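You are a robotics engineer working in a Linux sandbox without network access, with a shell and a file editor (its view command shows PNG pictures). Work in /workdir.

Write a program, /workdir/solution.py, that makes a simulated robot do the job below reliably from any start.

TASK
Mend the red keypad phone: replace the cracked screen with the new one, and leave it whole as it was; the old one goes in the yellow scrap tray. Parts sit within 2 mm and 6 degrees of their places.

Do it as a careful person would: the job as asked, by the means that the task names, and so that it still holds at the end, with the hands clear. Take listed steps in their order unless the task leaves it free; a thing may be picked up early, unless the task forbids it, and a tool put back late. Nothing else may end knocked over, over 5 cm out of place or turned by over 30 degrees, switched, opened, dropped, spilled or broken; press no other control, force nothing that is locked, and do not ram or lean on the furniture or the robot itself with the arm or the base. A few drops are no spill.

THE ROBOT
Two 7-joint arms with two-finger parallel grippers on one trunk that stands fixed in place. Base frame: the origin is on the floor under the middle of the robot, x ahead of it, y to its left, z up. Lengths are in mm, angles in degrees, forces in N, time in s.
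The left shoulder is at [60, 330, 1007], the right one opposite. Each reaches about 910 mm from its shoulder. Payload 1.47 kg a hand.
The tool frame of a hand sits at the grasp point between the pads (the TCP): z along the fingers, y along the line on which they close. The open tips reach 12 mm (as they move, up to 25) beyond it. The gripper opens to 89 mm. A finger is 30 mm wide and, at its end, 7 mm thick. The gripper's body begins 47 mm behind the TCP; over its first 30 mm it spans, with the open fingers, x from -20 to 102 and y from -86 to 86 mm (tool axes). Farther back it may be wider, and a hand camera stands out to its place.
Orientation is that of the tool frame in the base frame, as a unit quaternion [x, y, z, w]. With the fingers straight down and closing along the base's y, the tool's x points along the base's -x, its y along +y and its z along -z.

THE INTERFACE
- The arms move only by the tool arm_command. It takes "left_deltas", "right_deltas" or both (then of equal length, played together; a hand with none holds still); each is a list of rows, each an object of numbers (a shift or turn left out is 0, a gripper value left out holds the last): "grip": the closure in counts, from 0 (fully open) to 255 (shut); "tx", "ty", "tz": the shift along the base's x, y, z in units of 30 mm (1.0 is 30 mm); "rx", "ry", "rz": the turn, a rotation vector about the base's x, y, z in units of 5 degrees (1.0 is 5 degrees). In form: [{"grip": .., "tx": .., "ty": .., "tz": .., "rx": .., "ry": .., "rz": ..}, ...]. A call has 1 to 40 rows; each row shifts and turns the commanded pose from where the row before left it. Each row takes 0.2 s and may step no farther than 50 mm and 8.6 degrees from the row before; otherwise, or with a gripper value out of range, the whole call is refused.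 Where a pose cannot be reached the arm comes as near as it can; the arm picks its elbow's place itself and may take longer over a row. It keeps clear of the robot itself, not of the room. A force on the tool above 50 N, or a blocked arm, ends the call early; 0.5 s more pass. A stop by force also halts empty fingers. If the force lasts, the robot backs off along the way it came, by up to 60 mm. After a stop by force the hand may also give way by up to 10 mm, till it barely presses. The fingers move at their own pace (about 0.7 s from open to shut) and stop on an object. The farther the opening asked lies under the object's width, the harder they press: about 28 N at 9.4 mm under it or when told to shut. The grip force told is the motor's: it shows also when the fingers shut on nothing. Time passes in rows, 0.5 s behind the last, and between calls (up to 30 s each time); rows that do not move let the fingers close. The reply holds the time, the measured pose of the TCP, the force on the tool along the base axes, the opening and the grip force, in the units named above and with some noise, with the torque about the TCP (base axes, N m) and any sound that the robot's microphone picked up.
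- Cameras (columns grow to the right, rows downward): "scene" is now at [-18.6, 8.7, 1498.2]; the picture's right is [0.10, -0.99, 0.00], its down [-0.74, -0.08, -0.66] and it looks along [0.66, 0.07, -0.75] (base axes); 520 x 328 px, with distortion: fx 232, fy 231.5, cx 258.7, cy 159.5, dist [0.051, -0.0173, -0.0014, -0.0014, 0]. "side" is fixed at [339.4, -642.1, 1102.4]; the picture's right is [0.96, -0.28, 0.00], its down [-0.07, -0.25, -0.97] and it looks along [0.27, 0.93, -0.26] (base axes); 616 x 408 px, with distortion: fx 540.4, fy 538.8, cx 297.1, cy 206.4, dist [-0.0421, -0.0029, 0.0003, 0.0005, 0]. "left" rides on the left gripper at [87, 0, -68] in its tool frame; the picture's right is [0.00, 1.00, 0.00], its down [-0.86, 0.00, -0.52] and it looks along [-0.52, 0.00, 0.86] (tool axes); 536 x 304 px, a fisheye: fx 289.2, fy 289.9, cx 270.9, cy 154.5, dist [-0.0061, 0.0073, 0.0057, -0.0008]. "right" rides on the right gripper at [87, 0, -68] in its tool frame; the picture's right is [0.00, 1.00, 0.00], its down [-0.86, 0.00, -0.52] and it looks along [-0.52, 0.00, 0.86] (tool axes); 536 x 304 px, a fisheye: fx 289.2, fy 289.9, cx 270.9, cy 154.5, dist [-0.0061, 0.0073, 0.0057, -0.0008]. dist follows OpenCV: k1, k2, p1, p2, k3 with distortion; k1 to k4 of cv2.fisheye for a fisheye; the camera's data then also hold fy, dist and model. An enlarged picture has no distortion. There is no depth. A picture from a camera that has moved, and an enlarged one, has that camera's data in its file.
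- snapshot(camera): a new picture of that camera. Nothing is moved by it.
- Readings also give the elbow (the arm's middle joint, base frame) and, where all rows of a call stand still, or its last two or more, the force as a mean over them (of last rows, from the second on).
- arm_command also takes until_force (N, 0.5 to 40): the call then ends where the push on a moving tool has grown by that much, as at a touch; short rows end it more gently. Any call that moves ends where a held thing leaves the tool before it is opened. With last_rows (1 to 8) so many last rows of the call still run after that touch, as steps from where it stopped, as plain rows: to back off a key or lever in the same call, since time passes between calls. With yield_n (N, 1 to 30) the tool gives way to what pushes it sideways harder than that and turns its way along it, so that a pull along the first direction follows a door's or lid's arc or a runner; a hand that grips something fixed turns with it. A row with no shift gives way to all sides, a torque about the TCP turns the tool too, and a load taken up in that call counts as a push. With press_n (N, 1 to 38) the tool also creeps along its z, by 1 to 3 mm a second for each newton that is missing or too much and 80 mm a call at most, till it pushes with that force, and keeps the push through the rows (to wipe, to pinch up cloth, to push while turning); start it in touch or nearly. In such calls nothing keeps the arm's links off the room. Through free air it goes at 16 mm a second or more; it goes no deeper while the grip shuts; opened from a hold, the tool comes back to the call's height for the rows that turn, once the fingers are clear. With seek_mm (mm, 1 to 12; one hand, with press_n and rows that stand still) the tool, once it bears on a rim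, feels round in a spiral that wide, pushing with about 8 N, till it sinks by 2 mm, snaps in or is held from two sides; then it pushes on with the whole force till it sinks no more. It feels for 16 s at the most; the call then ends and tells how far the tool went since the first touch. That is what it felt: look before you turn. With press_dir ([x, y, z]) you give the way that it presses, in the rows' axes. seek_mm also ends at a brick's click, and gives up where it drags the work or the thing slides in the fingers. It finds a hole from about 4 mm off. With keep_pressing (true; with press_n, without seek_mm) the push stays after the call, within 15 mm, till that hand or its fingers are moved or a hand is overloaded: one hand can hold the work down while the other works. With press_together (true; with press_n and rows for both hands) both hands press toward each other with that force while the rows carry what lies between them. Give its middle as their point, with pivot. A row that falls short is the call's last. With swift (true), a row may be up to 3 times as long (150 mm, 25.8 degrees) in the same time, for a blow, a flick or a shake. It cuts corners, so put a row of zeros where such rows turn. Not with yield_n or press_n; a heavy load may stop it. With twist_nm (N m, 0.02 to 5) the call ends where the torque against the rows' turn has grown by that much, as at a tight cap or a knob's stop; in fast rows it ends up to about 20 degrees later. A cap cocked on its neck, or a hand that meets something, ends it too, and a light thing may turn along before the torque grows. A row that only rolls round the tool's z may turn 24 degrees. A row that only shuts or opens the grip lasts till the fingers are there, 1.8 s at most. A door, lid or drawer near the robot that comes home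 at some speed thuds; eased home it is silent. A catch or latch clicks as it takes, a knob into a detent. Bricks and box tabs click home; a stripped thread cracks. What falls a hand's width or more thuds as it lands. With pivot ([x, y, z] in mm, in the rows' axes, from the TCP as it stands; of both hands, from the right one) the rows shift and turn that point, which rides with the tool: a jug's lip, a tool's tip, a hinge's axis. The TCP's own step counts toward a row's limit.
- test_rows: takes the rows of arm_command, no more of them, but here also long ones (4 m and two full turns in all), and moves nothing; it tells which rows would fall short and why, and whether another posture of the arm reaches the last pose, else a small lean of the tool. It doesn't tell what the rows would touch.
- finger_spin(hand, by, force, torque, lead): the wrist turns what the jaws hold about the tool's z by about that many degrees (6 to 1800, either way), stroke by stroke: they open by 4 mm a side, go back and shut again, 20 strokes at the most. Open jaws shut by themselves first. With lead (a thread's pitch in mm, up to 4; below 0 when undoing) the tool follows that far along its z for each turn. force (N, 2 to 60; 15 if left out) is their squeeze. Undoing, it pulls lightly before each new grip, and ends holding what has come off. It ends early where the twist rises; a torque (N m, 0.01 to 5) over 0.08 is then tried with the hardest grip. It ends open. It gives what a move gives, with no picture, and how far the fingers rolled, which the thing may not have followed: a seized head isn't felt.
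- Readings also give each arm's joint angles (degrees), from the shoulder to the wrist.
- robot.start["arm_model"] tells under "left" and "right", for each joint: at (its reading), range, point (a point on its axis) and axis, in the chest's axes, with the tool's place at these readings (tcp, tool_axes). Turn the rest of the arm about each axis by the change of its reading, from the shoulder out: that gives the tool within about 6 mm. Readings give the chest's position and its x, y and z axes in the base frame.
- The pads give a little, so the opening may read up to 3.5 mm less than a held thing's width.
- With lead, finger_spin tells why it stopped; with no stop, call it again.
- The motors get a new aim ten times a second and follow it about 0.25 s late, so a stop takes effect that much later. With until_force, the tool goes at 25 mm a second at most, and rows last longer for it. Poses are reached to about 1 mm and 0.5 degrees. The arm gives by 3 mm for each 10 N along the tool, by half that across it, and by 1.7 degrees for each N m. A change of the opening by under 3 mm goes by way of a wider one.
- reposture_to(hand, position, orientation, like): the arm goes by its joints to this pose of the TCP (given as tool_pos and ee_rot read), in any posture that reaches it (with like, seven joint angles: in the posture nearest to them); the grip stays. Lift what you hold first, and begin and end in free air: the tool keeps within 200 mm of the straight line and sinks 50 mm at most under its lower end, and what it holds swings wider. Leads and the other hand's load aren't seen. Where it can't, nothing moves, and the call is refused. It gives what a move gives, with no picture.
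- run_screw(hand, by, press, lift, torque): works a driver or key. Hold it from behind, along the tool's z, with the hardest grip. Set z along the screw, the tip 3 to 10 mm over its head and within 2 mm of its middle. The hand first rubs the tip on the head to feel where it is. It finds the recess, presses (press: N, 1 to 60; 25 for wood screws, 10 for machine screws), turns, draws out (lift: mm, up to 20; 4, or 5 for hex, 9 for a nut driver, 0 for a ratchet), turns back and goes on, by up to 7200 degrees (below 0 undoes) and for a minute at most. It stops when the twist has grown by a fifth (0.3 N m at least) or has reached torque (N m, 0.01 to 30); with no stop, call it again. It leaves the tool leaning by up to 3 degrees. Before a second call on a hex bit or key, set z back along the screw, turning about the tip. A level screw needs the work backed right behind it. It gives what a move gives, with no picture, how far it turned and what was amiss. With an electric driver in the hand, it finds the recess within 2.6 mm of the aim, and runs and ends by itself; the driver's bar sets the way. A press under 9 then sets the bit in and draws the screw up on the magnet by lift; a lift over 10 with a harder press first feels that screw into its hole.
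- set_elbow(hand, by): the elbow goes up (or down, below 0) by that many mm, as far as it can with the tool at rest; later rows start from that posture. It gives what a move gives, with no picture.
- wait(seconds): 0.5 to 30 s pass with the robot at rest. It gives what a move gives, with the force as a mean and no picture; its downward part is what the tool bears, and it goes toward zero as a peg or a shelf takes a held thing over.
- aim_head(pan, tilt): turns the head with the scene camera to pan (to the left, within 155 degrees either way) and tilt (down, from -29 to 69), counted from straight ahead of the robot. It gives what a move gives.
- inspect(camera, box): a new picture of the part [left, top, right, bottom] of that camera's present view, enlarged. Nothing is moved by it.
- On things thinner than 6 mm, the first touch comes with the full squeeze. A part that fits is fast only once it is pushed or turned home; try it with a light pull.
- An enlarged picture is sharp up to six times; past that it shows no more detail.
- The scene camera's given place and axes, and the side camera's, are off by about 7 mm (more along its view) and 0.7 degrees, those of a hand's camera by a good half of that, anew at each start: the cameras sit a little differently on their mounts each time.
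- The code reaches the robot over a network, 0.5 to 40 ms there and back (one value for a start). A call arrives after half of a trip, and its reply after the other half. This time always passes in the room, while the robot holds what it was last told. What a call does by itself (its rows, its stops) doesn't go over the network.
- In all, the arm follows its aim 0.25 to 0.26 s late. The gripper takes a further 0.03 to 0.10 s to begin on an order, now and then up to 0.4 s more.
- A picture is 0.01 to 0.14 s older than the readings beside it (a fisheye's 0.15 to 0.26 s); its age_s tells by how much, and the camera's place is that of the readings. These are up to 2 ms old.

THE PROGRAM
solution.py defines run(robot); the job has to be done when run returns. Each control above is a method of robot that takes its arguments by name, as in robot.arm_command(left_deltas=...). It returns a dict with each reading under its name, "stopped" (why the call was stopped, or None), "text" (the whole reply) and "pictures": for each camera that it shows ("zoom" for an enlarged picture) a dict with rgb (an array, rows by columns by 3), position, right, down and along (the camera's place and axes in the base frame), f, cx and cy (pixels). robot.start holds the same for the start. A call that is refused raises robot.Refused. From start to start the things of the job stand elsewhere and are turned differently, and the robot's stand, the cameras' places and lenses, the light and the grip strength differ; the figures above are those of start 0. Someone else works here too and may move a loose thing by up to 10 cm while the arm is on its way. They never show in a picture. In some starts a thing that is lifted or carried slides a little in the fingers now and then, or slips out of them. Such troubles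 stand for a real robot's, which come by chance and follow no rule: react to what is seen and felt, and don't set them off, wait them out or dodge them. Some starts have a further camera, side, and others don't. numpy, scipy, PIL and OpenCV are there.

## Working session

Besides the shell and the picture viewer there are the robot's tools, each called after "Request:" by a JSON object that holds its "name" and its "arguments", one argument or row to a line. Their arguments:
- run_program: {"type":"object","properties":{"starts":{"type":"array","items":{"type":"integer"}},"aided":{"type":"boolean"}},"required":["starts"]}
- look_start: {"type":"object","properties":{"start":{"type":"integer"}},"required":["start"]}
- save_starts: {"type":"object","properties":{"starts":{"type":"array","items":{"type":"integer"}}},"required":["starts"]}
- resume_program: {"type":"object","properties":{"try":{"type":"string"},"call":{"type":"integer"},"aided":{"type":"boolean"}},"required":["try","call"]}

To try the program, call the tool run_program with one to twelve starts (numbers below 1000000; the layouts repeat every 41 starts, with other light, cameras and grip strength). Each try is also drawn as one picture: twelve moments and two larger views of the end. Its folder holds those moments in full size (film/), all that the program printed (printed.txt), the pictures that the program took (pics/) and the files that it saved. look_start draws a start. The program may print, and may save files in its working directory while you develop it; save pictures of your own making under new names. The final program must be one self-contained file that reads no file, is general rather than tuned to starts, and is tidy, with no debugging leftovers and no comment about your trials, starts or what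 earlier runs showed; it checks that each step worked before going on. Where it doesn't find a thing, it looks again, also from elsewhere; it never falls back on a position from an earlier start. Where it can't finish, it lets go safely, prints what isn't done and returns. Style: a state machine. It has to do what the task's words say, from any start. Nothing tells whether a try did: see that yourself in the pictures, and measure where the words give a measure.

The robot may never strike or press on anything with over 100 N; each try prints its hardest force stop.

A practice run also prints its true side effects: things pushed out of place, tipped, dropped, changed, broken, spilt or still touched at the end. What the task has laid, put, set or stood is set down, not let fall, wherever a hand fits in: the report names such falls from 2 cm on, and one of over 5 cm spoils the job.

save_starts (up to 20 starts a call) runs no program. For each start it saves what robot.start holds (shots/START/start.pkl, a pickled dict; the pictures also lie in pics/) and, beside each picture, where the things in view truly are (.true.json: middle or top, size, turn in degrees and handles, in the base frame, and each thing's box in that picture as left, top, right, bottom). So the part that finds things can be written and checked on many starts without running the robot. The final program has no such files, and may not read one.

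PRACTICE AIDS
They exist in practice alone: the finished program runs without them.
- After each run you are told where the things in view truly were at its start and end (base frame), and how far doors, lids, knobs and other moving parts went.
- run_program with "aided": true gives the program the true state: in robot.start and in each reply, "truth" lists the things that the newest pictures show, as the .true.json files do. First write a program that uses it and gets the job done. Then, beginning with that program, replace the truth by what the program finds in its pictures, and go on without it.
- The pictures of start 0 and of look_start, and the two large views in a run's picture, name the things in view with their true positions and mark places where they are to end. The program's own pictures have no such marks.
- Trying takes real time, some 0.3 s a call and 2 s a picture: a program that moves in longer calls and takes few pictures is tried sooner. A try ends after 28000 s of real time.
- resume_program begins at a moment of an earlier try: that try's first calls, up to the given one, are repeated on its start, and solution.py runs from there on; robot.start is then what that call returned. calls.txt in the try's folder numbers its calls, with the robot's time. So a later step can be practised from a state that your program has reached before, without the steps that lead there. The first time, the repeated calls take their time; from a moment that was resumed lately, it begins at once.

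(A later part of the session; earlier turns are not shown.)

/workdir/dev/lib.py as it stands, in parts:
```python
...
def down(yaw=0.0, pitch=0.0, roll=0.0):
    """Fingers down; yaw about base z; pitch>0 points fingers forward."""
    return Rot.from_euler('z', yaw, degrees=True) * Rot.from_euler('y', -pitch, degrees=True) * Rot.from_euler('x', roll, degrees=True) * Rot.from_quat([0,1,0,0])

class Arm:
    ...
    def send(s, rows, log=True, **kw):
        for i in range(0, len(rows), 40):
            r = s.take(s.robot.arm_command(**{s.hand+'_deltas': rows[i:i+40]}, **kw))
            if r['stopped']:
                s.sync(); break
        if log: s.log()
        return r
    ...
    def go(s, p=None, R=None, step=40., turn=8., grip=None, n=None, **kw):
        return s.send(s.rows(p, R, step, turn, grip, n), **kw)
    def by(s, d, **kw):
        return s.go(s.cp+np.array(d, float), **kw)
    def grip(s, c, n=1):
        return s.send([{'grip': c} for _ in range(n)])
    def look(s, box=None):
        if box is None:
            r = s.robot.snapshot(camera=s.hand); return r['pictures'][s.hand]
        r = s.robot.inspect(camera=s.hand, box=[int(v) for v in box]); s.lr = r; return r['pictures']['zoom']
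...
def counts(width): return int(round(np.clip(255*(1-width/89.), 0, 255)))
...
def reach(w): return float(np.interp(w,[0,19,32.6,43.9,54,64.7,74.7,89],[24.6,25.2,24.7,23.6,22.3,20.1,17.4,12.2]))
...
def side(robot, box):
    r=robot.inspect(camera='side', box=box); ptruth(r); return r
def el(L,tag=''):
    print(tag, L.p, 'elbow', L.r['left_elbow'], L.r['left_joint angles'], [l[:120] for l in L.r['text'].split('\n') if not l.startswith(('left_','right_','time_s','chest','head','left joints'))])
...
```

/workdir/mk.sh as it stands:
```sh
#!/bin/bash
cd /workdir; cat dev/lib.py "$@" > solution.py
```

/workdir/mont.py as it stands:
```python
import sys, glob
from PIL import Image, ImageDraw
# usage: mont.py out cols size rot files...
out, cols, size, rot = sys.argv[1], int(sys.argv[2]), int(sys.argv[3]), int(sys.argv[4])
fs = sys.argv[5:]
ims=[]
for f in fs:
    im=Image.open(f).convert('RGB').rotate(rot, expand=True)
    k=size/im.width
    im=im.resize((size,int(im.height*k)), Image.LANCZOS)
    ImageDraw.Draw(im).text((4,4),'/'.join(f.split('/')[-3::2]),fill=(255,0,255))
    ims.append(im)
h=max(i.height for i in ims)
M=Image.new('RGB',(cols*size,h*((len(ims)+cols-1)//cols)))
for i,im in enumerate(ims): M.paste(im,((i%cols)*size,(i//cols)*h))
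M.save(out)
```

View /workdir/pics/m.png

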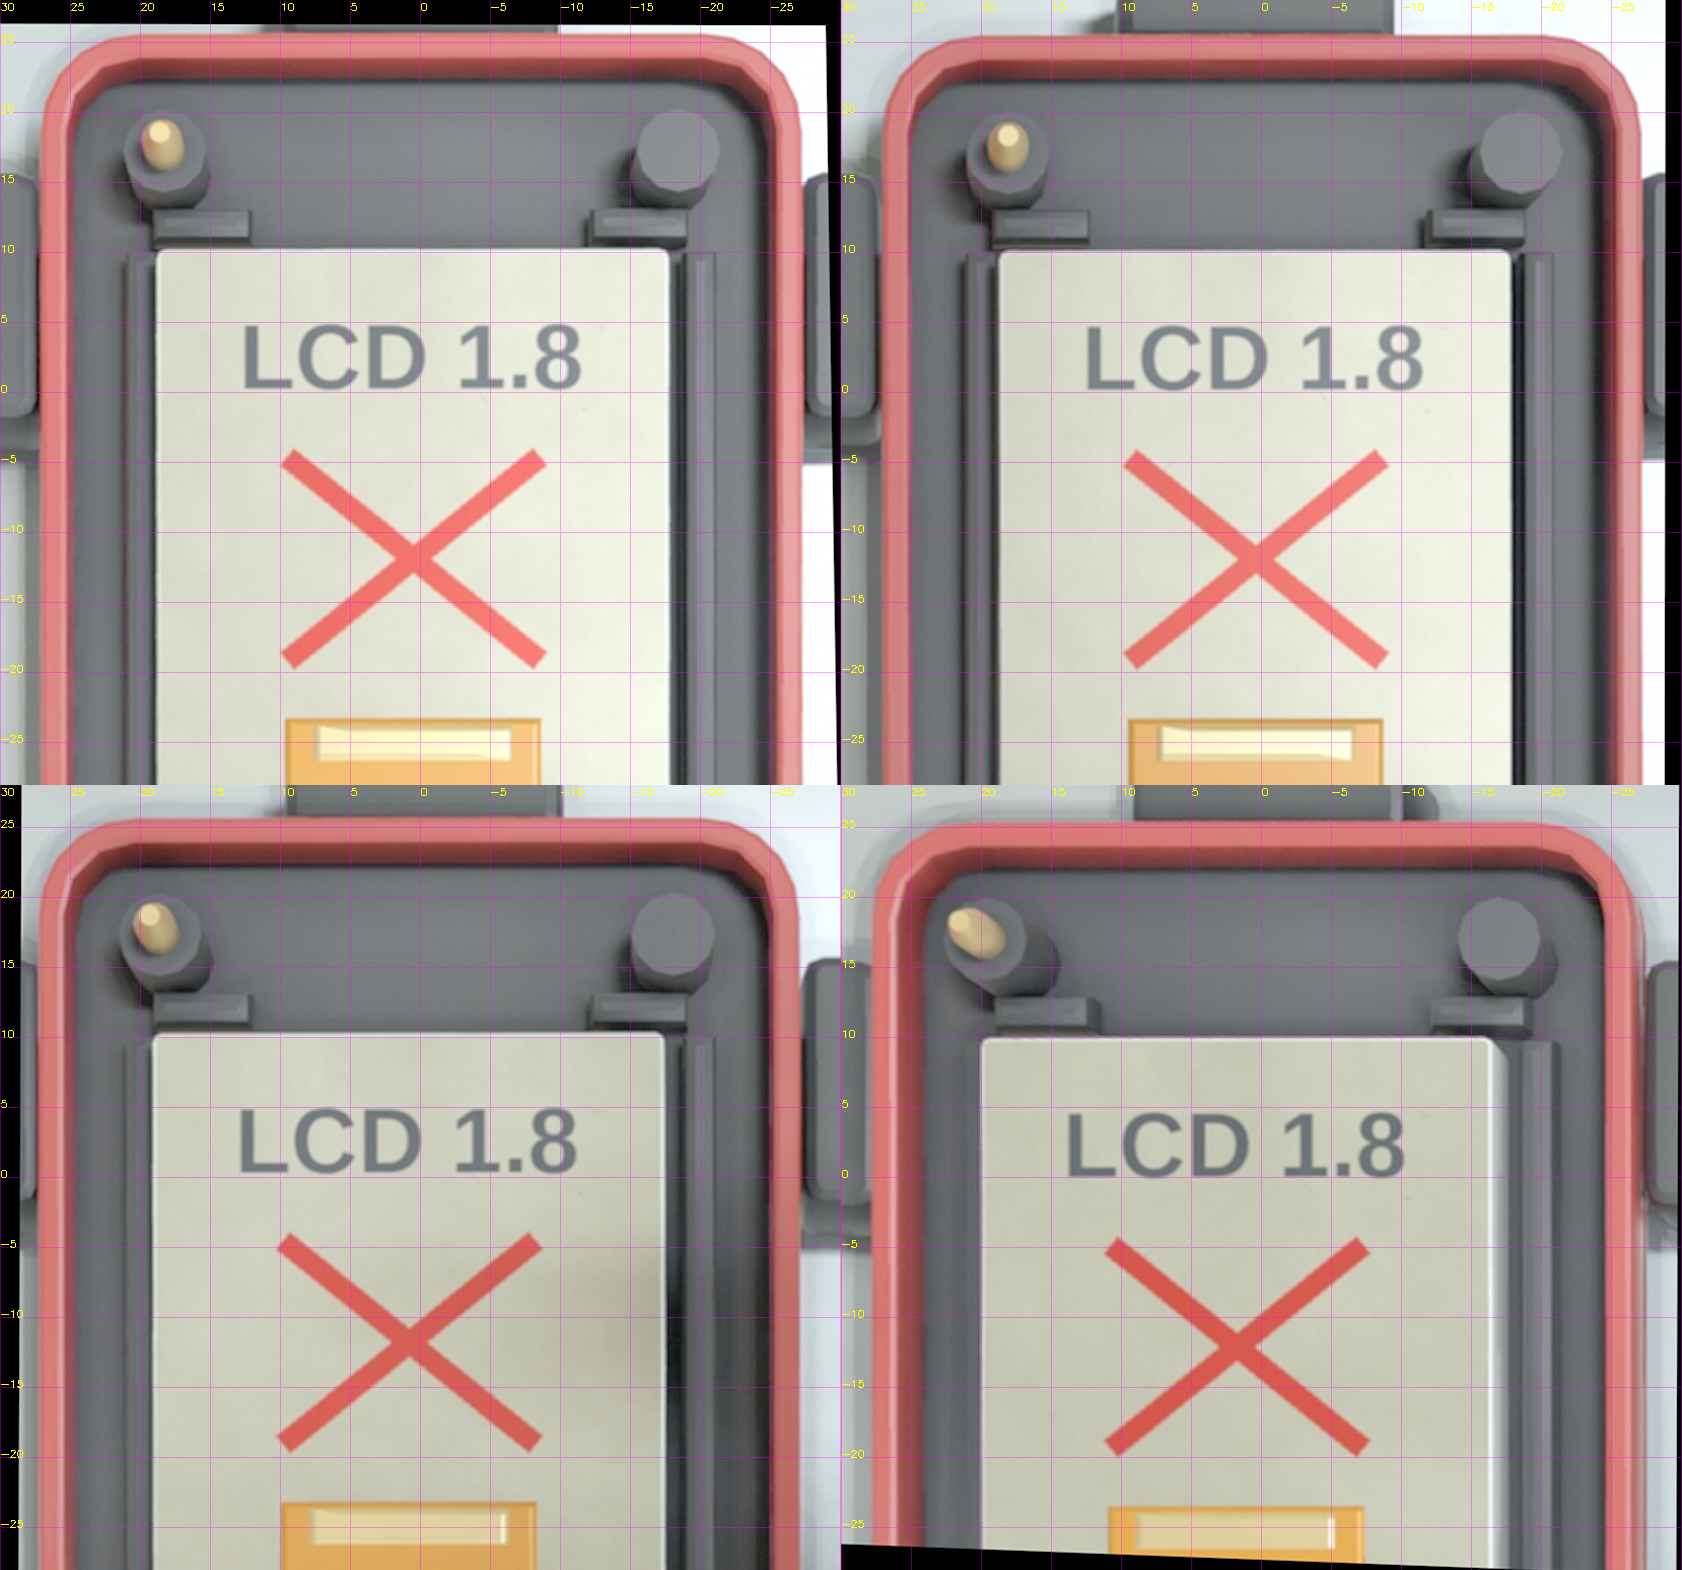

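```bash
cd /workdir; python3 - <<'EOF'
s=open('dev/lib.py').read()
s=s.replace("            if r['stopped']:\n","            if r['stopped'] or 'out of reach' in r['text']:\n")
open('dev/lib.py','w').write(s)
EOF
cat > dev/e1.py <<'EOF'
def run(robot):
    P = np.array([699.7,160,0.])
    L = Arm(robot,'left')
    L.go(P+[23,0,810],down(270),grip=counts(49)); el(L)
    for dy in (0,0.7,-0.7,1.5,-1.5):
        L.go(P+[23,dy,792],step=10,log=False)
        L.by([0,0,-15], step=1, until_force=3)
        print('   dy',dy,L.p[1]-160,'tip z',L.p[2]-reach(L.w))
        if dy==0: L.look([170,90,370,290]); side(robot,[325,230,415,295])
    L.go(P+[23,0,792],step=10,log=False)
    L.by([0,0,-15], step=1, until_force=3)
    L.by([0,0,0.8])
    L.grip(counts(36),1)
    for i in range(5): L.by([0,0,1.5])
    L.by([0,0,15], step=5)
    side(robot,[325,215,415,295])
    L.look([170,90,370,290])
EOF
./mk.sh dev/e1.py
```

```text
(no output)
```

Request:
{"name": "resume_program", "arguments": {
  "try": "012_start0",
  "call": 101,
  "aided": true
}}

```text
start 0: the program ran to its end; ended at 135 s after 25 calls; force stops 0; side effects: none; picture: runs/014_start0/film.png
truly, at the start (base frame, mm): new screen middle [560.0, -54.0, 749.0], turned -73.0 degrees; red front shell middle [700.0, 160.0, 760.0], turned -90.0 degrees; red battery cover middle [700.0, 160.0, 768.0], turned -90.0 degrees; yellow scrap tray top [681.0, 33.0, 744.0], turned 88.0 degrees; kitchen scale middle [600.0, -250.0, 787.0], turned -90.0 degrees; kitchen scale tare button middle [514.0, -305.0, 797.0], slid to -0.0 (shut 0.0, open 2.0); yellow scrap tray middle [681.0, 33.0, 752.0], turned 88.0 degrees
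truly, at the end (base frame, mm): new screen middle [560.0, -54.0, 749.0], turned -73.0 degrees; green keypad board middle [715.0, 351.0, 743.0], turned -90.0 degrees; small white battery middle [590.0, 345.0, 743.0], turned -90.0 degrees; red front shell middle [700.0, 160.0, 760.0], turned -90.0 degrees; black inner frame middle [575.0, 264.0, 748.0], turned -90.0 degrees; red battery cover middle [715.0, 265.0, 749.0], turned -90.0 degrees; cracked screen middle [723.0, 160.0, 759.0], turned -90.0 degrees; yellow scrap tray top [682.0, 32.0, 744.0], turned 88.0 degrees; yellow scrap tray middle [682.0, 32.0, 752.0], turned 88.0 degrees; phone leaflet middle [985.0, 157.0, 873.0], turned -80.0 degrees; kitchen scale tare button middle [514.0, -305.0, 797.0], slid to -0.0 (shut 0.0, open 2.0); kitchen scale middle [600.0, -250.0, 787.0], turned -90.0 degrees; bottom left small parts cabinet drawer middle [804.0, -230.0, 807.0], slid to 0.0 (shut 0.0, open 125.0); third left small parts cabinet drawer middle [804.0, -230.0, 880.0], slid to 0.0 (shut 0.0, open 125.0); second left small parts cabinet drawer middle [804.0, -230.0, 953.0], slid to 0.0 (shut 0.0, open 125.0); bottom second small parts cabinet drawer middle [901.0, -230.0, 807.0], slid to 0.0 (shut 0.0, open 125.0)
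truly, parts that move: kitchen scale tare button slides from 0 (shut) to 2 (open) mm: -0 at the start, -0 to -0 on the way, -0 at the end; bottom left small parts cabinet drawer slides from 0 (shut) to 125 (open) mm: 0 at the start, 0 to 0 on the way, 0 at the end; third left small parts cabinet drawer slides from 0 (shut) to 125 (open) mm: 0 at the start, 0 to 0 on the way, 0 at the end; second left small parts cabinet drawer slides from 0 (shut) to 125 (open) mm: 0 at the start, 0 to 0 on the way, 0 at the end; bottom second small parts cabinet drawer slides from 0 (shut) to 125 (open) mm: 0 at the start, 0 to 0 on the way, 0 at the end
ed by as much as was asked; the commanded pose now lies on the row's line, as far along as t"]
   dy 1.5 1.4000000000000057 tip z 761.6693069306931
 t=124.5 l p [722.6 158.1 784.7] cmd [722.6 158.1 784.7] eul [-89.84  -0.32   0.16] F [-0.7 -0.2  0.9] T [ 0.01 -0.03 -0.03] w 49.1 gf 0.1 ["stopped in row 11 (left hand): the force on the tool changed by as much as was asked; the commanded pose now lies on the row's line, as far along as t"]
   dy -1.5 -1.9000000000000057 tip z 761.7693069306931
 t=128.2 l p [723.  160.5 784.8] cmd [723.  160.5 784.8] eul [-89.84  -0.24   0.24] F [-0.8 -0.1  0.7] T [ 0.01 -0.07  0.03] w 49.1 gf 0.2 ["stopped in row 12 (left hand): the force on the tool changed by as much as was asked; the commanded pose now lies on the row's line, as far along as t"]
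 t=128.9 l p [721.9 160.4 784.6] cmd [723.  160.5 785.6] eul [-89.84  -0.24   0.24] F [0.6 0.4 0.1] T [ 0.03 -0.04  0.01] w 49.1 gf 0.1 
 t=129.9 l p [722.2 160.4 785.6] cmd [723.  160.5 785.6] eul [-89.84  -0.24   0.08] F [-0.6 -0.1  1.1] T [ 0.02 -0.03 -0.01] w 36.1 gf 0.0 
 t=130.6 l p [722.3 160.6 786. ] cmd [723.  160.5 787.1] eul [-89.84  -0.24   0.08] F [-1.  -0.3  0.2] T [0.   0.01 0.03] w 36.1 gf 0.2 
 t=131.3 l p [722.1 160.6 787.8] cmd [723.  160.5 788.6] eul [-89.84  -0.24   0.08] F [ 0.  -0.6  0.8] T [ 0.02 -0.01 -0.01] w 36.1 gf 0.1 
 t=132.0 l p [722.  160.6 789.1] cmd [723.  160.5 790.1] eul [-89.84  -0.24   0.08] F [ 0.8 -0.1  0.5] T [ 0.03 -0.01  0.03] w 36.1 gf 0.1 
 t=132.9 l p [722.1 160.6 791.5] cmd [723.  160.5 791.6] eul [-89.84  -0.24   0.24] F [-0.7 -0.2  0.2] T [ 0.01 -0.03  0.01] w 36.1 gf 0.0 
 t=133.6 l p [722.1 159.3 792.4] cmd [723.  160.5 793.1] eul [-89.84  -0.24   0.24] F [-1.2  0.5 -0.3] T [0.03 0.03 0.02] w 36.1 gf 0.2 
 t=134.7 l p [722.6 160.7 807.4] cmd [723.  160.5 808.1] eul [-89.84  -0.24   0.24] F [0.2 0.3 0.2] T [-0.03 -0.02 -0.02] w 36.1 gf 0.1 
   T new screen [560.0, -54.0, 749.0] [36.0, 44.0, 5.0] -73.0 17 [740.0, 758.0]
   T green keypad board [715.0, 351.0, 743.0] [44.0, 110.0, 5.0] -90.0 0 [740.0, 745.0]
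   T small white battery [590.0, 345.0, 743.0] [34.0, 52.0, 6.0] -90.0 0 [740.0, 746.0]
   T red front shell [700.0, 160.0, 760.0] [54.0, 120.0, 11.0] -90.0 0 [754.0, 766.0]
   T black inner frame [575.0, 264.0, 748.0] [54.0, 120.0, 16.0] -90.0 0 [740.0, 756.0]
   T red battery cover [715.0, 265.0, 749.0] [59.0, 125.0, 19.0] -90.0 0 [740.0, 759.0]
   T cracked screen [723.0, 160.0, 759.0] [36.0, 44.0, 5.0] -90.0 0 [756.0, 761.0]
```

```bash
cd /workdir; cat runs/014_start0/printed.txt | grep -E ' t=|cracked|dy' | cut -c1-200;  python3 mont.py pics/m.png 2 560 0 $(ls runs/014_start0/pics/*.png | grep -v 000_)
```

```text
 t=106.2 l p [721.7 162.1 809.5] cmd [722.7 160.  810. ] eul [-89.6   -0.24   0.08] F [-0.1 -0.6  0.3] T [ 0.02 -0.05  0.  ] w 48.6 gf 0.0 
 t=110.1 l p [723.1 160.4 784.6] cmd [723.1 160.4 784.6] eul [-89.84  -0.24   0.24] F [-0.9  1.2  1.8] T [0.04 0.   0.  ] w 48.6 gf 0.0 ["stopped in row 12 (left hand): the force on the tool changed b
   dy 0 0.4000000000000057 tip z 761.6049504950495
   T cracked screen [722.0, 160.0, 758.0] [36.0, 44.0, 5.0] -90.0 0 [756.0, 761.0]
 t=113.8 l p [723.  161.  784.7] cmd [723.  161.  784.7] eul [-89.84  -0.24   0.24] F [-1.  -0.4  1. ] T [ 0.04 -0.03  0.04] w 48.6 gf 0.0 ["stopped in row 12 (left hand): the force on the tool change
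   dy 0.7 1.0 tip z 761.7049504950495
 t=117.5 l p [722.1 159.1 784.6] cmd [722.1 159.1 784.6] eul [-89.84  -0.32   0.16] F [1.1 0.6 1.3] T [-0.03 -0.05  0.02] w 49.1 gf 0.7 ["stopped in row 11 (left hand): the force on the tool changed b
   dy -0.7 -0.9000000000000057 tip z 761.6693069306931
 t=121.1 l p [722.7 161.4 784.6] cmd [722.7 161.4 784.6] eul [-89.84  -0.24   0.08] F [-0.9 -0.1  1.1] T [0.04 0.02 0.03] w 49.1 gf 0.1 ["stopped in row 11 (left hand): the force on the tool changed b
   dy 1.5 1.4000000000000057 tip z 761.6693069306931
 t=124.5 l p [722.6 158.1 784.7] cmd [722.6 158.1 784.7] eul [-89.84  -0.32   0.16] F [-0.7 -0.2  0.9] T [ 0.01 -0.03 -0.03] w 49.1 gf 0.1 ["stopped in row 11 (left hand): the force on the tool change
   dy -1.5 -1.9000000000000057 tip z 761.7693069306931
 t=128.2 l p [723.  160.5 784.8] cmd [723.  160.5 784.8] eul [-89.84  -0.24   0.24] F [-0.8 -0.1  0.7] T [ 0.01 -0.07  0.03] w 49.1 gf 0.2 ["stopped in row 12 (left hand): the force on the tool change
 t=128.9 l p [721.9 160.4 784.6] cmd [723.  160.5 785.6] eul [-89.84  -0.24   0.24] F [0.6 0.4 0.1] T [ 0.03 -0.04  0.01] w 49.1 gf 0.1 
 t=129.9 l p [722.2 160.4 785.6] cmd [723.  160.5 785.6] eul [-89.84  -0.24   0.08] F [-0.6 -0.1  1.1] T [ 0.02 -0.03 -0.01] w 36.1 gf 0.0 
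 t=130.6 l p [722.3 160.6 786. ] cmd [723.  160.5 787.1] eul [-89.84  -0.24   0.08] F [-1.  -0.3  0.2] T [0.   0.01 0.03] w 36.1 gf 0.2 
 t=131.3 l p [722.1 160.6 787.8] cmd [723.  160.5 788.6] eul [-89.84  -0.24   0.08] F [ 0.  -0.6  0.8] T [ 0.02 -0.01 -0.01] w 36.1 gf 0.1 
 t=132.0 l p [722.  160.6 789.1] cmd [723.  160.5 790.1] eul [-89.84  -0.24   0.08] F [ 0.8 -0.1  0.5] T [ 0.03 -0.01  0.03] w 36.1 gf 0.1 
 t=132.9 l p [722.1 160.6 791.5] cmd [723.  160.5 791.6] eul [-89.84  -0.24   0.24] F [-0.7 -0.2  0.2] T [ 0.01 -0.03  0.01] w 36.1 gf 0.0 
 t=133.6 l p [722.1 159.3 792.4] cmd [723.  160.5 793.1] eul [-89.84  -0.24   0.24] F [-1.2  0.5 -0.3] T [0.03 0.03 0.02] w 36.1 gf 0.2 
 t=134.7 l p [722.6 160.7 807.4] cmd [723.  160.5 808.1] eul [-89.84  -0.24   0.24] F [0.2 0.3 0.2] T [-0.03 -0.02 -0.02] w 36.1 gf 0.1 
   T cracked screen [723.0, 160.0, 759.0] [36.0, 44.0, 5.0] -90.0 0 [756.0, 761.0]
```

View /workdir/pics/m.png

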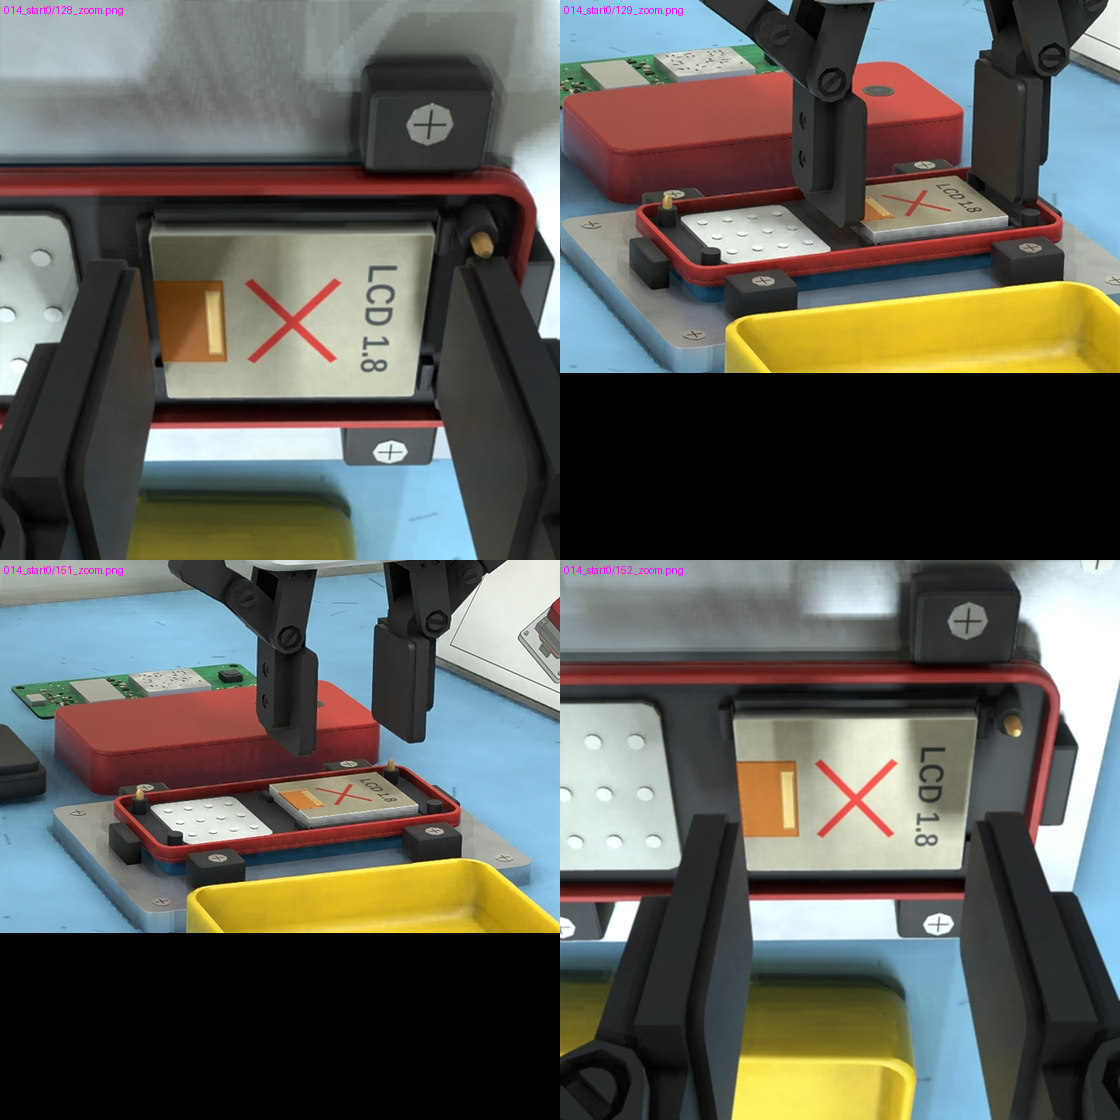

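```bash
cd /workdir && ls && cat dev/lib.py && cat dev/e1.py && cat mk.sh
```

```text
dev
e0.npy
e0b.npy
mk.sh
mont.py
ov.py
pics
runs
shots
solution.py
start0
t.py
import numpy as np, cv2, pickle
from scipy.spatial.transform import Rotation as Rot
np.set_printoptions(precision=2, suppress=True, linewidth=160)

def down(yaw=0.0, pitch=0.0, roll=0.0):
    """Fingers down; yaw about base z; pitch>0 points fingers forward."""
    return Rot.from_euler('z', yaw, degrees=True) * Rot.from_euler('y', -pitch, degrees=True) * Rot.from_euler('x', roll, degrees=True) * Rot.from_quat([0,1,0,0])

class Arm:
    def __init__(s, robot, hand):
        s.robot, s.hand = robot, hand
        s.take(robot.start)
        s.sync()
    def take(s, r):
        h = s.hand
        s.r = r
        if h+'_tool_pos' in r:
            s.p = np.array(r[h+'_tool_pos'], float); s.R = Rot.from_quat(r[h+'_ee_rot'])
            s.f = np.array(r[h+'_contact_force'], float); s.w = r[h+'_width']
            s.tq = np.array(r[h+'_wrist_torque'], float)
        return r
    def sync(s):
        s.cp, s.cR = s.p.copy(), s.R
    def rows(s, p=None, R=None, step=40., turn=8., grip=None, n=None):
        p = s.cp if p is None else np.array(p, float)
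        R = s.cR if R is None else R
        d = p - s.cp; rv = np.degrees((R*s.cR.inv()).as_rotvec())
        if n is None: n = max(1, int(np.ceil(np.linalg.norm(d)/step)), int(np.ceil(np.linalg.norm(rv)/turn)))
        row = dict(zip(('tx','ty','tz','rx','ry','rz'), [float(v) for v in (*(d/n/30), *(rv/n/5))]))
        if grip is not None: row['grip'] = grip
        s.cp, s.cR = p, R
        return [dict(row) for _ in range(n)]
    def send(s, rows, log=True, **kw):
        for i in range(0, len(rows), 40):
            r = s.take(s.robot.arm_command(**{s.hand+'_deltas': rows[i:i+40]}, **kw))
            if r['stopped'] or 'out of reach' in r['text']:
                s.sync(); break
        if log: s.log()
        return r
    def log(s, tag=''):
        r = s.r
        extra = [l[:150] for l in r['text'].split('\n') if not l.startswith(('left_','right_','time_s','chest','head','left joints allow','right joints allow'))]
        print(tag, 't=%.1f'%r.get('time_s',-1), s.hand[0], 'p', s.p, 'cmd', s.cp, 'eul', (s.R*Rot.from_quat([0,1,0,0]).inv()).as_euler('ZYX', degrees=True), 'F', s.f, 'T', s.tq, 'w', s.w, 'gf', r.get(s.hand+'_gripper_force'), extra or '')
    def go(s, p=None, R=None, step=40., turn=8., grip=None, n=None, **kw):
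        return s.send(s.rows(p, R, step, turn, grip, n), **kw)
    def by(s, d, **kw):
        return s.go(s.cp+np.array(d, float), **kw)
    def grip(s, c, n=1):
        return s.send([{'grip': c} for _ in range(n)])
    def look(s, box=None):
        if box is None:
            r = s.robot.snapshot(camera=s.hand); return r['pictures'][s.hand]
        r = s.robot.inspect(camera=s.hand, box=[int(v) for v in box]); s.lr = r; return r['pictures']['zoom']
    def zoom_at(s, P, half):
        Rm = s.R.as_matrix(); c = s.p + Rm@np.array([87,0,-68.])
        v = Rm.T@(np.array(P)-c)
        x, y, z = v[1], -0.857*v[0]-0.515*v[2], -0.515*v[0]+0.857*v[2]
        th = np.arctan2(np.hypot(x,y), z); k = th/max(np.hypot(x,y),1e-9)
        u, w = 270.9+289.2*k*x, 154.5+289.9*k*y
        hx = half; hy = half*304/536
        return s.look([max(0,u-hx), max(0,w-hy), min(536,u+hx), min(304,w+hy)])
def counts(width): return int(round(np.clip(255*(1-width/89.), 0, 255)))
def truth(r, name):
    for t in r.get('truth', []):
        if t['name']==name and 'centre' in t: return t
def ptruth(r):
    for t in r.get('truth', []):
        if not any(k in t['name'] for k in ('drawer','scale','leaflet')): print('   T', t)

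def reach(w): return float(np.interp(w,[0,19,32.6,43.9,54,64.7,74.7,89],[24.6,25.2,24.7,23.6,22.3,20.1,17.4,12.2]))
def fine(L, p, R=None, tol=0.25, n=4, log=True):
    p=np.array(p,float)
    for i in range(n):
        e = p - L.p
        if np.abs(e).max()<tol: break
        L.go(L.cp+e, log=log)
SHOW=('screen','battery','frame','board','cover','shell')
def ptruth(r):
    for t in r.get('truth', []):
        if any(k in t['name'] for k in SHOW) and 'centre' in t: print('   T', t['name'], t['centre'], t['size'], t['yaw'], t['tilt'], t['foot_top_z'])
def side(robot, box):
    r=robot.inspect(camera='side', box=box); ptruth(r); return r
def el(L,tag=''):
    print(tag, L.p, 'elbow', L.r['left_elbow'], L.r['left_joint angles'], [l[:120] for l in L.r['text'].split('\n') if not l.startswith(('left_','right_','time_s','chest','head','left joints'))])
def setup(robot, P):
    L = Arm(robot,'left'); R = Arm(robot,'right')
    R.go([380,-330,1100])
    L.go([470,P[1]-20,1030])
    L.take(robot.reposture_to(hand='left', position=[P[0]-40,P[1],930], orientation=[1,0,0,0], like=[40,35,-35,90,25,60,0])); el(L,'rep'); L.sync()
    return L
def putdown(L, p, z0, w):
    L.go([p[0],p[1],L.cp[2]]); el(L)
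    L.go([p[0],p[1],z0], step=15)
    L.by([0,0,-15], step=1.5, until_force=3)
    L.grip(counts(w),1)
    L.by([0,0,50], step=20)
MOUNT=np.array([87,0,-68.]); CAMAX=np.array([[0,1,0],[-0.857,0,-0.515],[-0.515,0,0.857]])
def view(L, pts, margin=8):
    Rm=L.R.as_matrix(); c=(np.array(pts,float)-L.p)@Rm-MOUNT; c=c@CAMAX.T
    r=np.hypot(c[:,0],c[:,1]); k=np.arctan2(r,c[:,2])/np.maximum(r,1e-9)
    u=270.9+289.2*k*c[:,0]; v=154.5+289.9*k*c[:,1]
    p=L.look([max(0,u.min()-margin),max(0,v.min()-margin),min(536,u.max()+margin),min(304,v.max()+margin)])
    return p
def rect(c,hx,hy): return [[c[0]+a*hx,c[1]+b*hy,c[2]] for a in (-1,1) for b in (-1,1)]
def aim(L, target, R, dist, off=0.0):
    """TCP so that target lies on the camera axis (off degrees above), dist away"""
    Rm=R.as_matrix(); a=np.radians(off); ax=CAMAX[2]*np.cos(a)-CAMAX[1]*np.sin(a)
    return np.array(target)-Rm@(MOUNT+dist*ax)
def run(robot):
    P = np.array([699.7,160,0.])
    L = Arm(robot,'left')
    L.go(P+[23,0,810],down(270),grip=counts(49)); el(L)
    for dy in (0,0.7,-0.7,1.5,-1.5):
        L.go(P+[23,dy,792],step=10,log=False)
        L.by([0,0,-15], step=1, until_force=3)
        print('   dy',dy,L.p[1]-160,'tip z',L.p[2]-reach(L.w))
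        if dy==0: L.look([170,90,370,290]); side(robot,[325,230,415,295])
    L.go(P+[23,0,792],step=10,log=False)
    L.by([0,0,-15], step=1, until_force=3)
    L.by([0,0,0.8])
    L.grip(counts(36),1)
    for i in range(5): L.by([0,0,1.5])
    L.by([0,0,15], step=5)
    side(robot,[325,215,415,295])
    L.look([170,90,370,290])
#!/bin/bash
cd /workdir; cat dev/lib.py "$@" > solution.py
```

```bash
cd /workdir && cat dev/cam.py dev/ba.py mont.py ov.py; ls runs; ls runs/014_start0; cat runs/012_start0/calls.txt | tail -30
```

```text
import numpy as np, cv2, json, pickle
from PIL import Image
np.set_printoptions(precision=2, suppress=True, linewidth=160)
def load(path):
    d=json.load(open(path.replace('.png','.json')))
    for k in ('position','right','down','along'): d[k]=np.array(d[k],float)
    d['rgb']=np.array(Image.open(path).convert('RGB'))
    return d
def K(p): return np.array([[p['f'],0,p['cx']],[0,p.get('fy',p['f']),p['cy']],[0,0,1.]])
def rays(p, uv):
    uv=np.array(uv,float).reshape(-1,1,2)
    if p.get('model')=='fisheye': n=cv2.fisheye.undistortPoints(uv,K(p),np.array(p['dist'],float))
    else: n=cv2.undistortPoints(uv,K(p),np.array(p.get('dist',[0]*5),float))
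    n=n.reshape(-1,2)
    return n[:,:1]*p['right']+n[:,1:]*p['down']+p['along']
def onz(p,uv,z):
    d=rays(p,uv); return p['position']+d*((z-p['position'][2])/d[:,2:])
def proj(p,P):
    P=np.array(P,float).reshape(-1,3)-p['position']
    c=np.stack([P@p['right'],P@p['down'],P@p['along']],1)
    if p.get('model')=='fisheye': return cv2.fisheye.projectPoints(c[:,None],np.zeros(3),np.zeros(3),K(p),np.array(p['dist'],float))[0].reshape(-1,2)
    return cv2.projectPoints(c[:,None],np.zeros(3),np.zeros(3),K(p),np.array(p.get('dist',[0]*5),float))[0].reshape(-1,2)
def ortho(p,c,z,half,res):
    """top view; rows = -x (far at top), cols = -y (left at left)"""
    hx,hy=(half,half) if np.isscalar(half) else half
    xs=c[0]+hx-np.arange(int(2*hx*res)+1)/res; ys=c[1]+hy-np.arange(int(2*hy*res)+1)/res
    X,Y=np.meshgrid(xs,ys,indexing='ij')
    uv=proj(p,np.stack([X,Y,np.full_like(X,z)],-1)).reshape(*X.shape,2).astype(np.float32)
    return cv2.remap(p['rgb'],uv[...,0],uv[...,1],cv2.INTER_CUBIC)
def grid(im,c,half,res,step):
    im=im.copy(); hx,hy=(half,half) if np.isscalar(half) else half
    ov=im.copy()
    for d in np.arange(-(hx//step)*step,hx+1e-6,step):
        r=int(round((hx-d)*res)); cv2.line(ov,(0,r),(im.shape[1],r),(255,0,255),1); cv2.putText(im,'%g'%d,(0,r),0,0.35,(255,255,0)); cv2.putText(ov,'%g'%d,(0,r),0,0.35,(255,255,0))
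    for d in np.arange(-(hy//step)*step,hy+1e-6,step):
        r=int(round((hy-d)*res)); cv2.line(ov,(r,0),(r,im.shape[0]),(255,0,255),1); cv2.putText(im,'%g'%d,(r,10),0,0.35,(255,255,0)); cv2.putText(ov,'%g'%d,(r,10),0,0.35,(255,255,0))
    return cv2.addWeighted(im,0.65,ov,0.35,0)
import sys; sys.path.insert(0,'dev')
from cam import *
from scipy.spatial.transform import Rotation as Rot
from scipy.optimize import least_squares
def screw_t(res, r=3.4, pad=4.6, ring=True):
    n=int(pad*res); ss=4
    y,x=(np.mgrid[-n*ss-ss//2:(n+1)*ss-ss//2,-n*ss-ss//2:(n+1)*ss-ss//2]+.5)/(res*ss)
    t=np.where(np.hypot(x,y)<r,1.0,0.15 if ring else 1.0)
    t[((abs(x)<.25)&(abs(y)<2.3))|((abs(y)<.25)&(abs(x)<2.3))]=0.2
    return cv2.GaussianBlur(cv2.resize(t.astype(np.float32),(2*n+1,2*n+1),interpolation=cv2.INTER_AREA),(0,0),0.12*res)
def find(p,P,T,res,search):
    h=T.shape[0]//2/res+search
    im=ortho(p,P,P[2],h,res).astype(np.float32).mean(2)
    m=cv2.matchTemplate(im,T,cv2.TM_CCOEFF_NORMED); _,s,_,(j,i)=cv2.minMaxLoc(m)
    if not(0<i<m.shape[0]-1 and 0<j<m.shape[1]-1): return None,0
    di=.5*(m[i-1,j]-m[i+1,j])/(m[i-1,j]-2*m[i,j]+m[i+1,j]); dj=.5*(m[i,j-1]-m[i,j+1])/(m[i,j-1]-2*m[i,j]+m[i,j+1])
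    Q=np.array([P[0]+h-(i+di+T.shape[0]//2)/res,P[1]+h-(j+dj+T.shape[0]//2)/res,P[2]])
    return proj(p,Q)[0],s
def corr(p,e):
    A=np.array([p['right'],p['down'],p['along']]); q=dict(p)
    q['position']=p['position']+e[:3]@A
    A2=Rot.from_rotvec(np.radians(e[3:6])).as_matrix().T@A
    q['right'],q['down'],q['along']=A2; return q
if __name__=='__main__':
    rec=pickle.load(open('runs/013_start0/rec.pkl','rb'))
    A=[];b=[]
    for P,q,p in rec:
        A.append(np.hstack([Rot.from_quat(q).as_matrix(),np.eye(3)])); b.append(p['position']-P)
    x=np.linalg.lstsq(np.vstack(A),np.hstack(b),rcond=None)[0]; print('mount,bias',x, (np.vstack(A)@x-np.hstack(b)).reshape(-1,3)[::2])
    for P,q,p in rec[::2]:
        M=np.array([p['right'],p['down'],p['along']])@Rot.from_quat(q).as_matrix()
        print(np.degrees(Rot.from_matrix(M@np.array([[0,1,0],[-0.857,0,-0.515],[-0.515,0,0.857]]).T).as_rotvec()),end=' ')
    T=screw_t(10); T2=screw_t(10,pad=2.6,ring=False)
    pts=np.array([[700+a*42,160+b*36,760] for a in(1,-1) for b in (1,-1)]+[[700+a*68,160+b*45,748] for a in(1,-1) for b in (1,-1)],float)
    e=np.zeros(6)
    for it in range(3):
        obs=[]
        for k,(P,q,p) in enumerate(rec):
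            pc=corr(p,e)
            for j,X in enumerate(pts):
                if j>=4 and it==0: continue
                uv=proj(pc,X)[0]
                if uv.min()<20 or uv.max()>516: continue
                uv,s=find(pc,X,T if j<4 else T2,10,7 if it<2 else 1.5)
                if s>0.7: obs.append((k,j,uv,s))
        def f(x):
            X=x[6:].reshape(-1,3)
            return np.concatenate([(proj(corr(rec[k][2],x),X[j])[0]-uv)/rec[k][2]['f']*190 for k,j,uv,s in obs]+[1e-3*(X-pts).ravel()])
        r=least_squares(f,np.r_[e,pts.ravel()],loss='soft_l1',f_scale=.2); e=r.x[:6]; pts=r.x[6:].reshape(-1,3)
        print('\n',len(obs),e,'rms',np.sqrt(np.mean(r.fun[:2*len(obs)]**2))); print(pts-[700,160,0])
    for k in range(0,len(rec),2): print(k,np.array([r.fun[2*i:2*i+2] for i,o in enumerate(obs) if o[0]==k]).mean(0))
    np.save('e0.npy',e)
import sys, glob
from PIL import Image, ImageDraw
# usage: mont.py out cols size rot files...
out, cols, size, rot = sys.argv[1], int(sys.argv[2]), int(sys.argv[3]), int(sys.argv[4])
fs = sys.argv[5:]
ims=[]
for f in fs:
    im=Image.open(f).convert('RGB').rotate(rot, expand=True)
    k=size/im.width
    im=im.resize((size,int(im.height*k)), Image.LANCZOS)
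    ImageDraw.Draw(im).text((4,4),'/'.join(f.split('/')[-3::2]),fill=(255,0,255))
    ims.append(im)
h=max(i.height for i in ims)
M=Image.new('RGB',(cols*size,h*((len(ims)+cols-1)//cols)))
for i,im in enumerate(ims): M.paste(im,((i%cols)*size,(i//cols)*h))
M.save(out)
import pickle, json, glob, sys, numpy as np
from PIL import Image, ImageDraw
ss = [int(a) for a in sys.argv[1:]]
for s in ss:
    d = pickle.load(open(f'shots/{s}/start.pkl','rb'))
    things={}
    for f in glob.glob(f'shots/{s}/pics/*.true.json'):
        for t in json.load(open(f))['things']:
            if 'centre' in t: things[t['name']]=t
    print(s, list(d['pictures']), 'L',d['left_tool_pos'],'R',d['right_tool_pos'], d['head pan, tilt'], d['chest position'], d['pictures']['scene']['rgb'].shape, d['pictures']['scene']['f'], d['pictures']['left']['rgb'].shape, d['pictures']['left']['f'])
    for n,t in things.items():
        print('    ',n,t['centre'],t.get('size'),t.get('yaw'),t.get('tilt'))
W,H=520,328
for k in range(0,len(ss),12):
    im=Image.new('RGB',(W*3,H*4))
    for i,s in enumerate(ss[k:k+12]):
        d = pickle.load(open(f'shots/{s}/start.pkl','rb'))
        p=Image.fromarray(d['pictures']['scene']['rgb']).resize((W,H))
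        ImageDraw.Draw(p).text((5,5),str(s),fill=(255,0,0))
        im.paste(p,((i%3)*W,(i//3)*H))
    im.save(f'pics/ov{k//12}.png')
002_start0
003_start0
004_start0
005_start0
006_start0
007_start0
008_start0
009_start0
010_start0
011_start0
012_start0
013_start0
014_start0
calls.txt
film
film.png
pics
printed.txt
solution.py
73 77.6 s arm_command
74 78.9 s arm_command
75 79.9 s wait
76 81.0 s arm_command
77 82.0 s wait
78 82.0 s inspect
79 82.8 s arm_command
80 83.5 s arm_command
81 84.4 s arm_command
82 85.1 s arm_command
83 85.8 s arm_command
84 86.9 s arm_command
85 86.9 s inspect
86 87.0 s inspect
87 88.3 s arm_command
88 89.2 s arm_command
89 91.7 s arm_command
90 92.6 s arm_command
91 93.5 s arm_command
92 95.0 s arm_command
93 95.0 s inspect
94 95.0 s inspect
95 95.7 s arm_command
96 95.8 s inspect
97 96.7 s arm_command
98 96.7 s inspect
99 97.8 s arm_command
100 97.8 s inspect
101 99.0 s arm_command
102 99.0 s inspect
```

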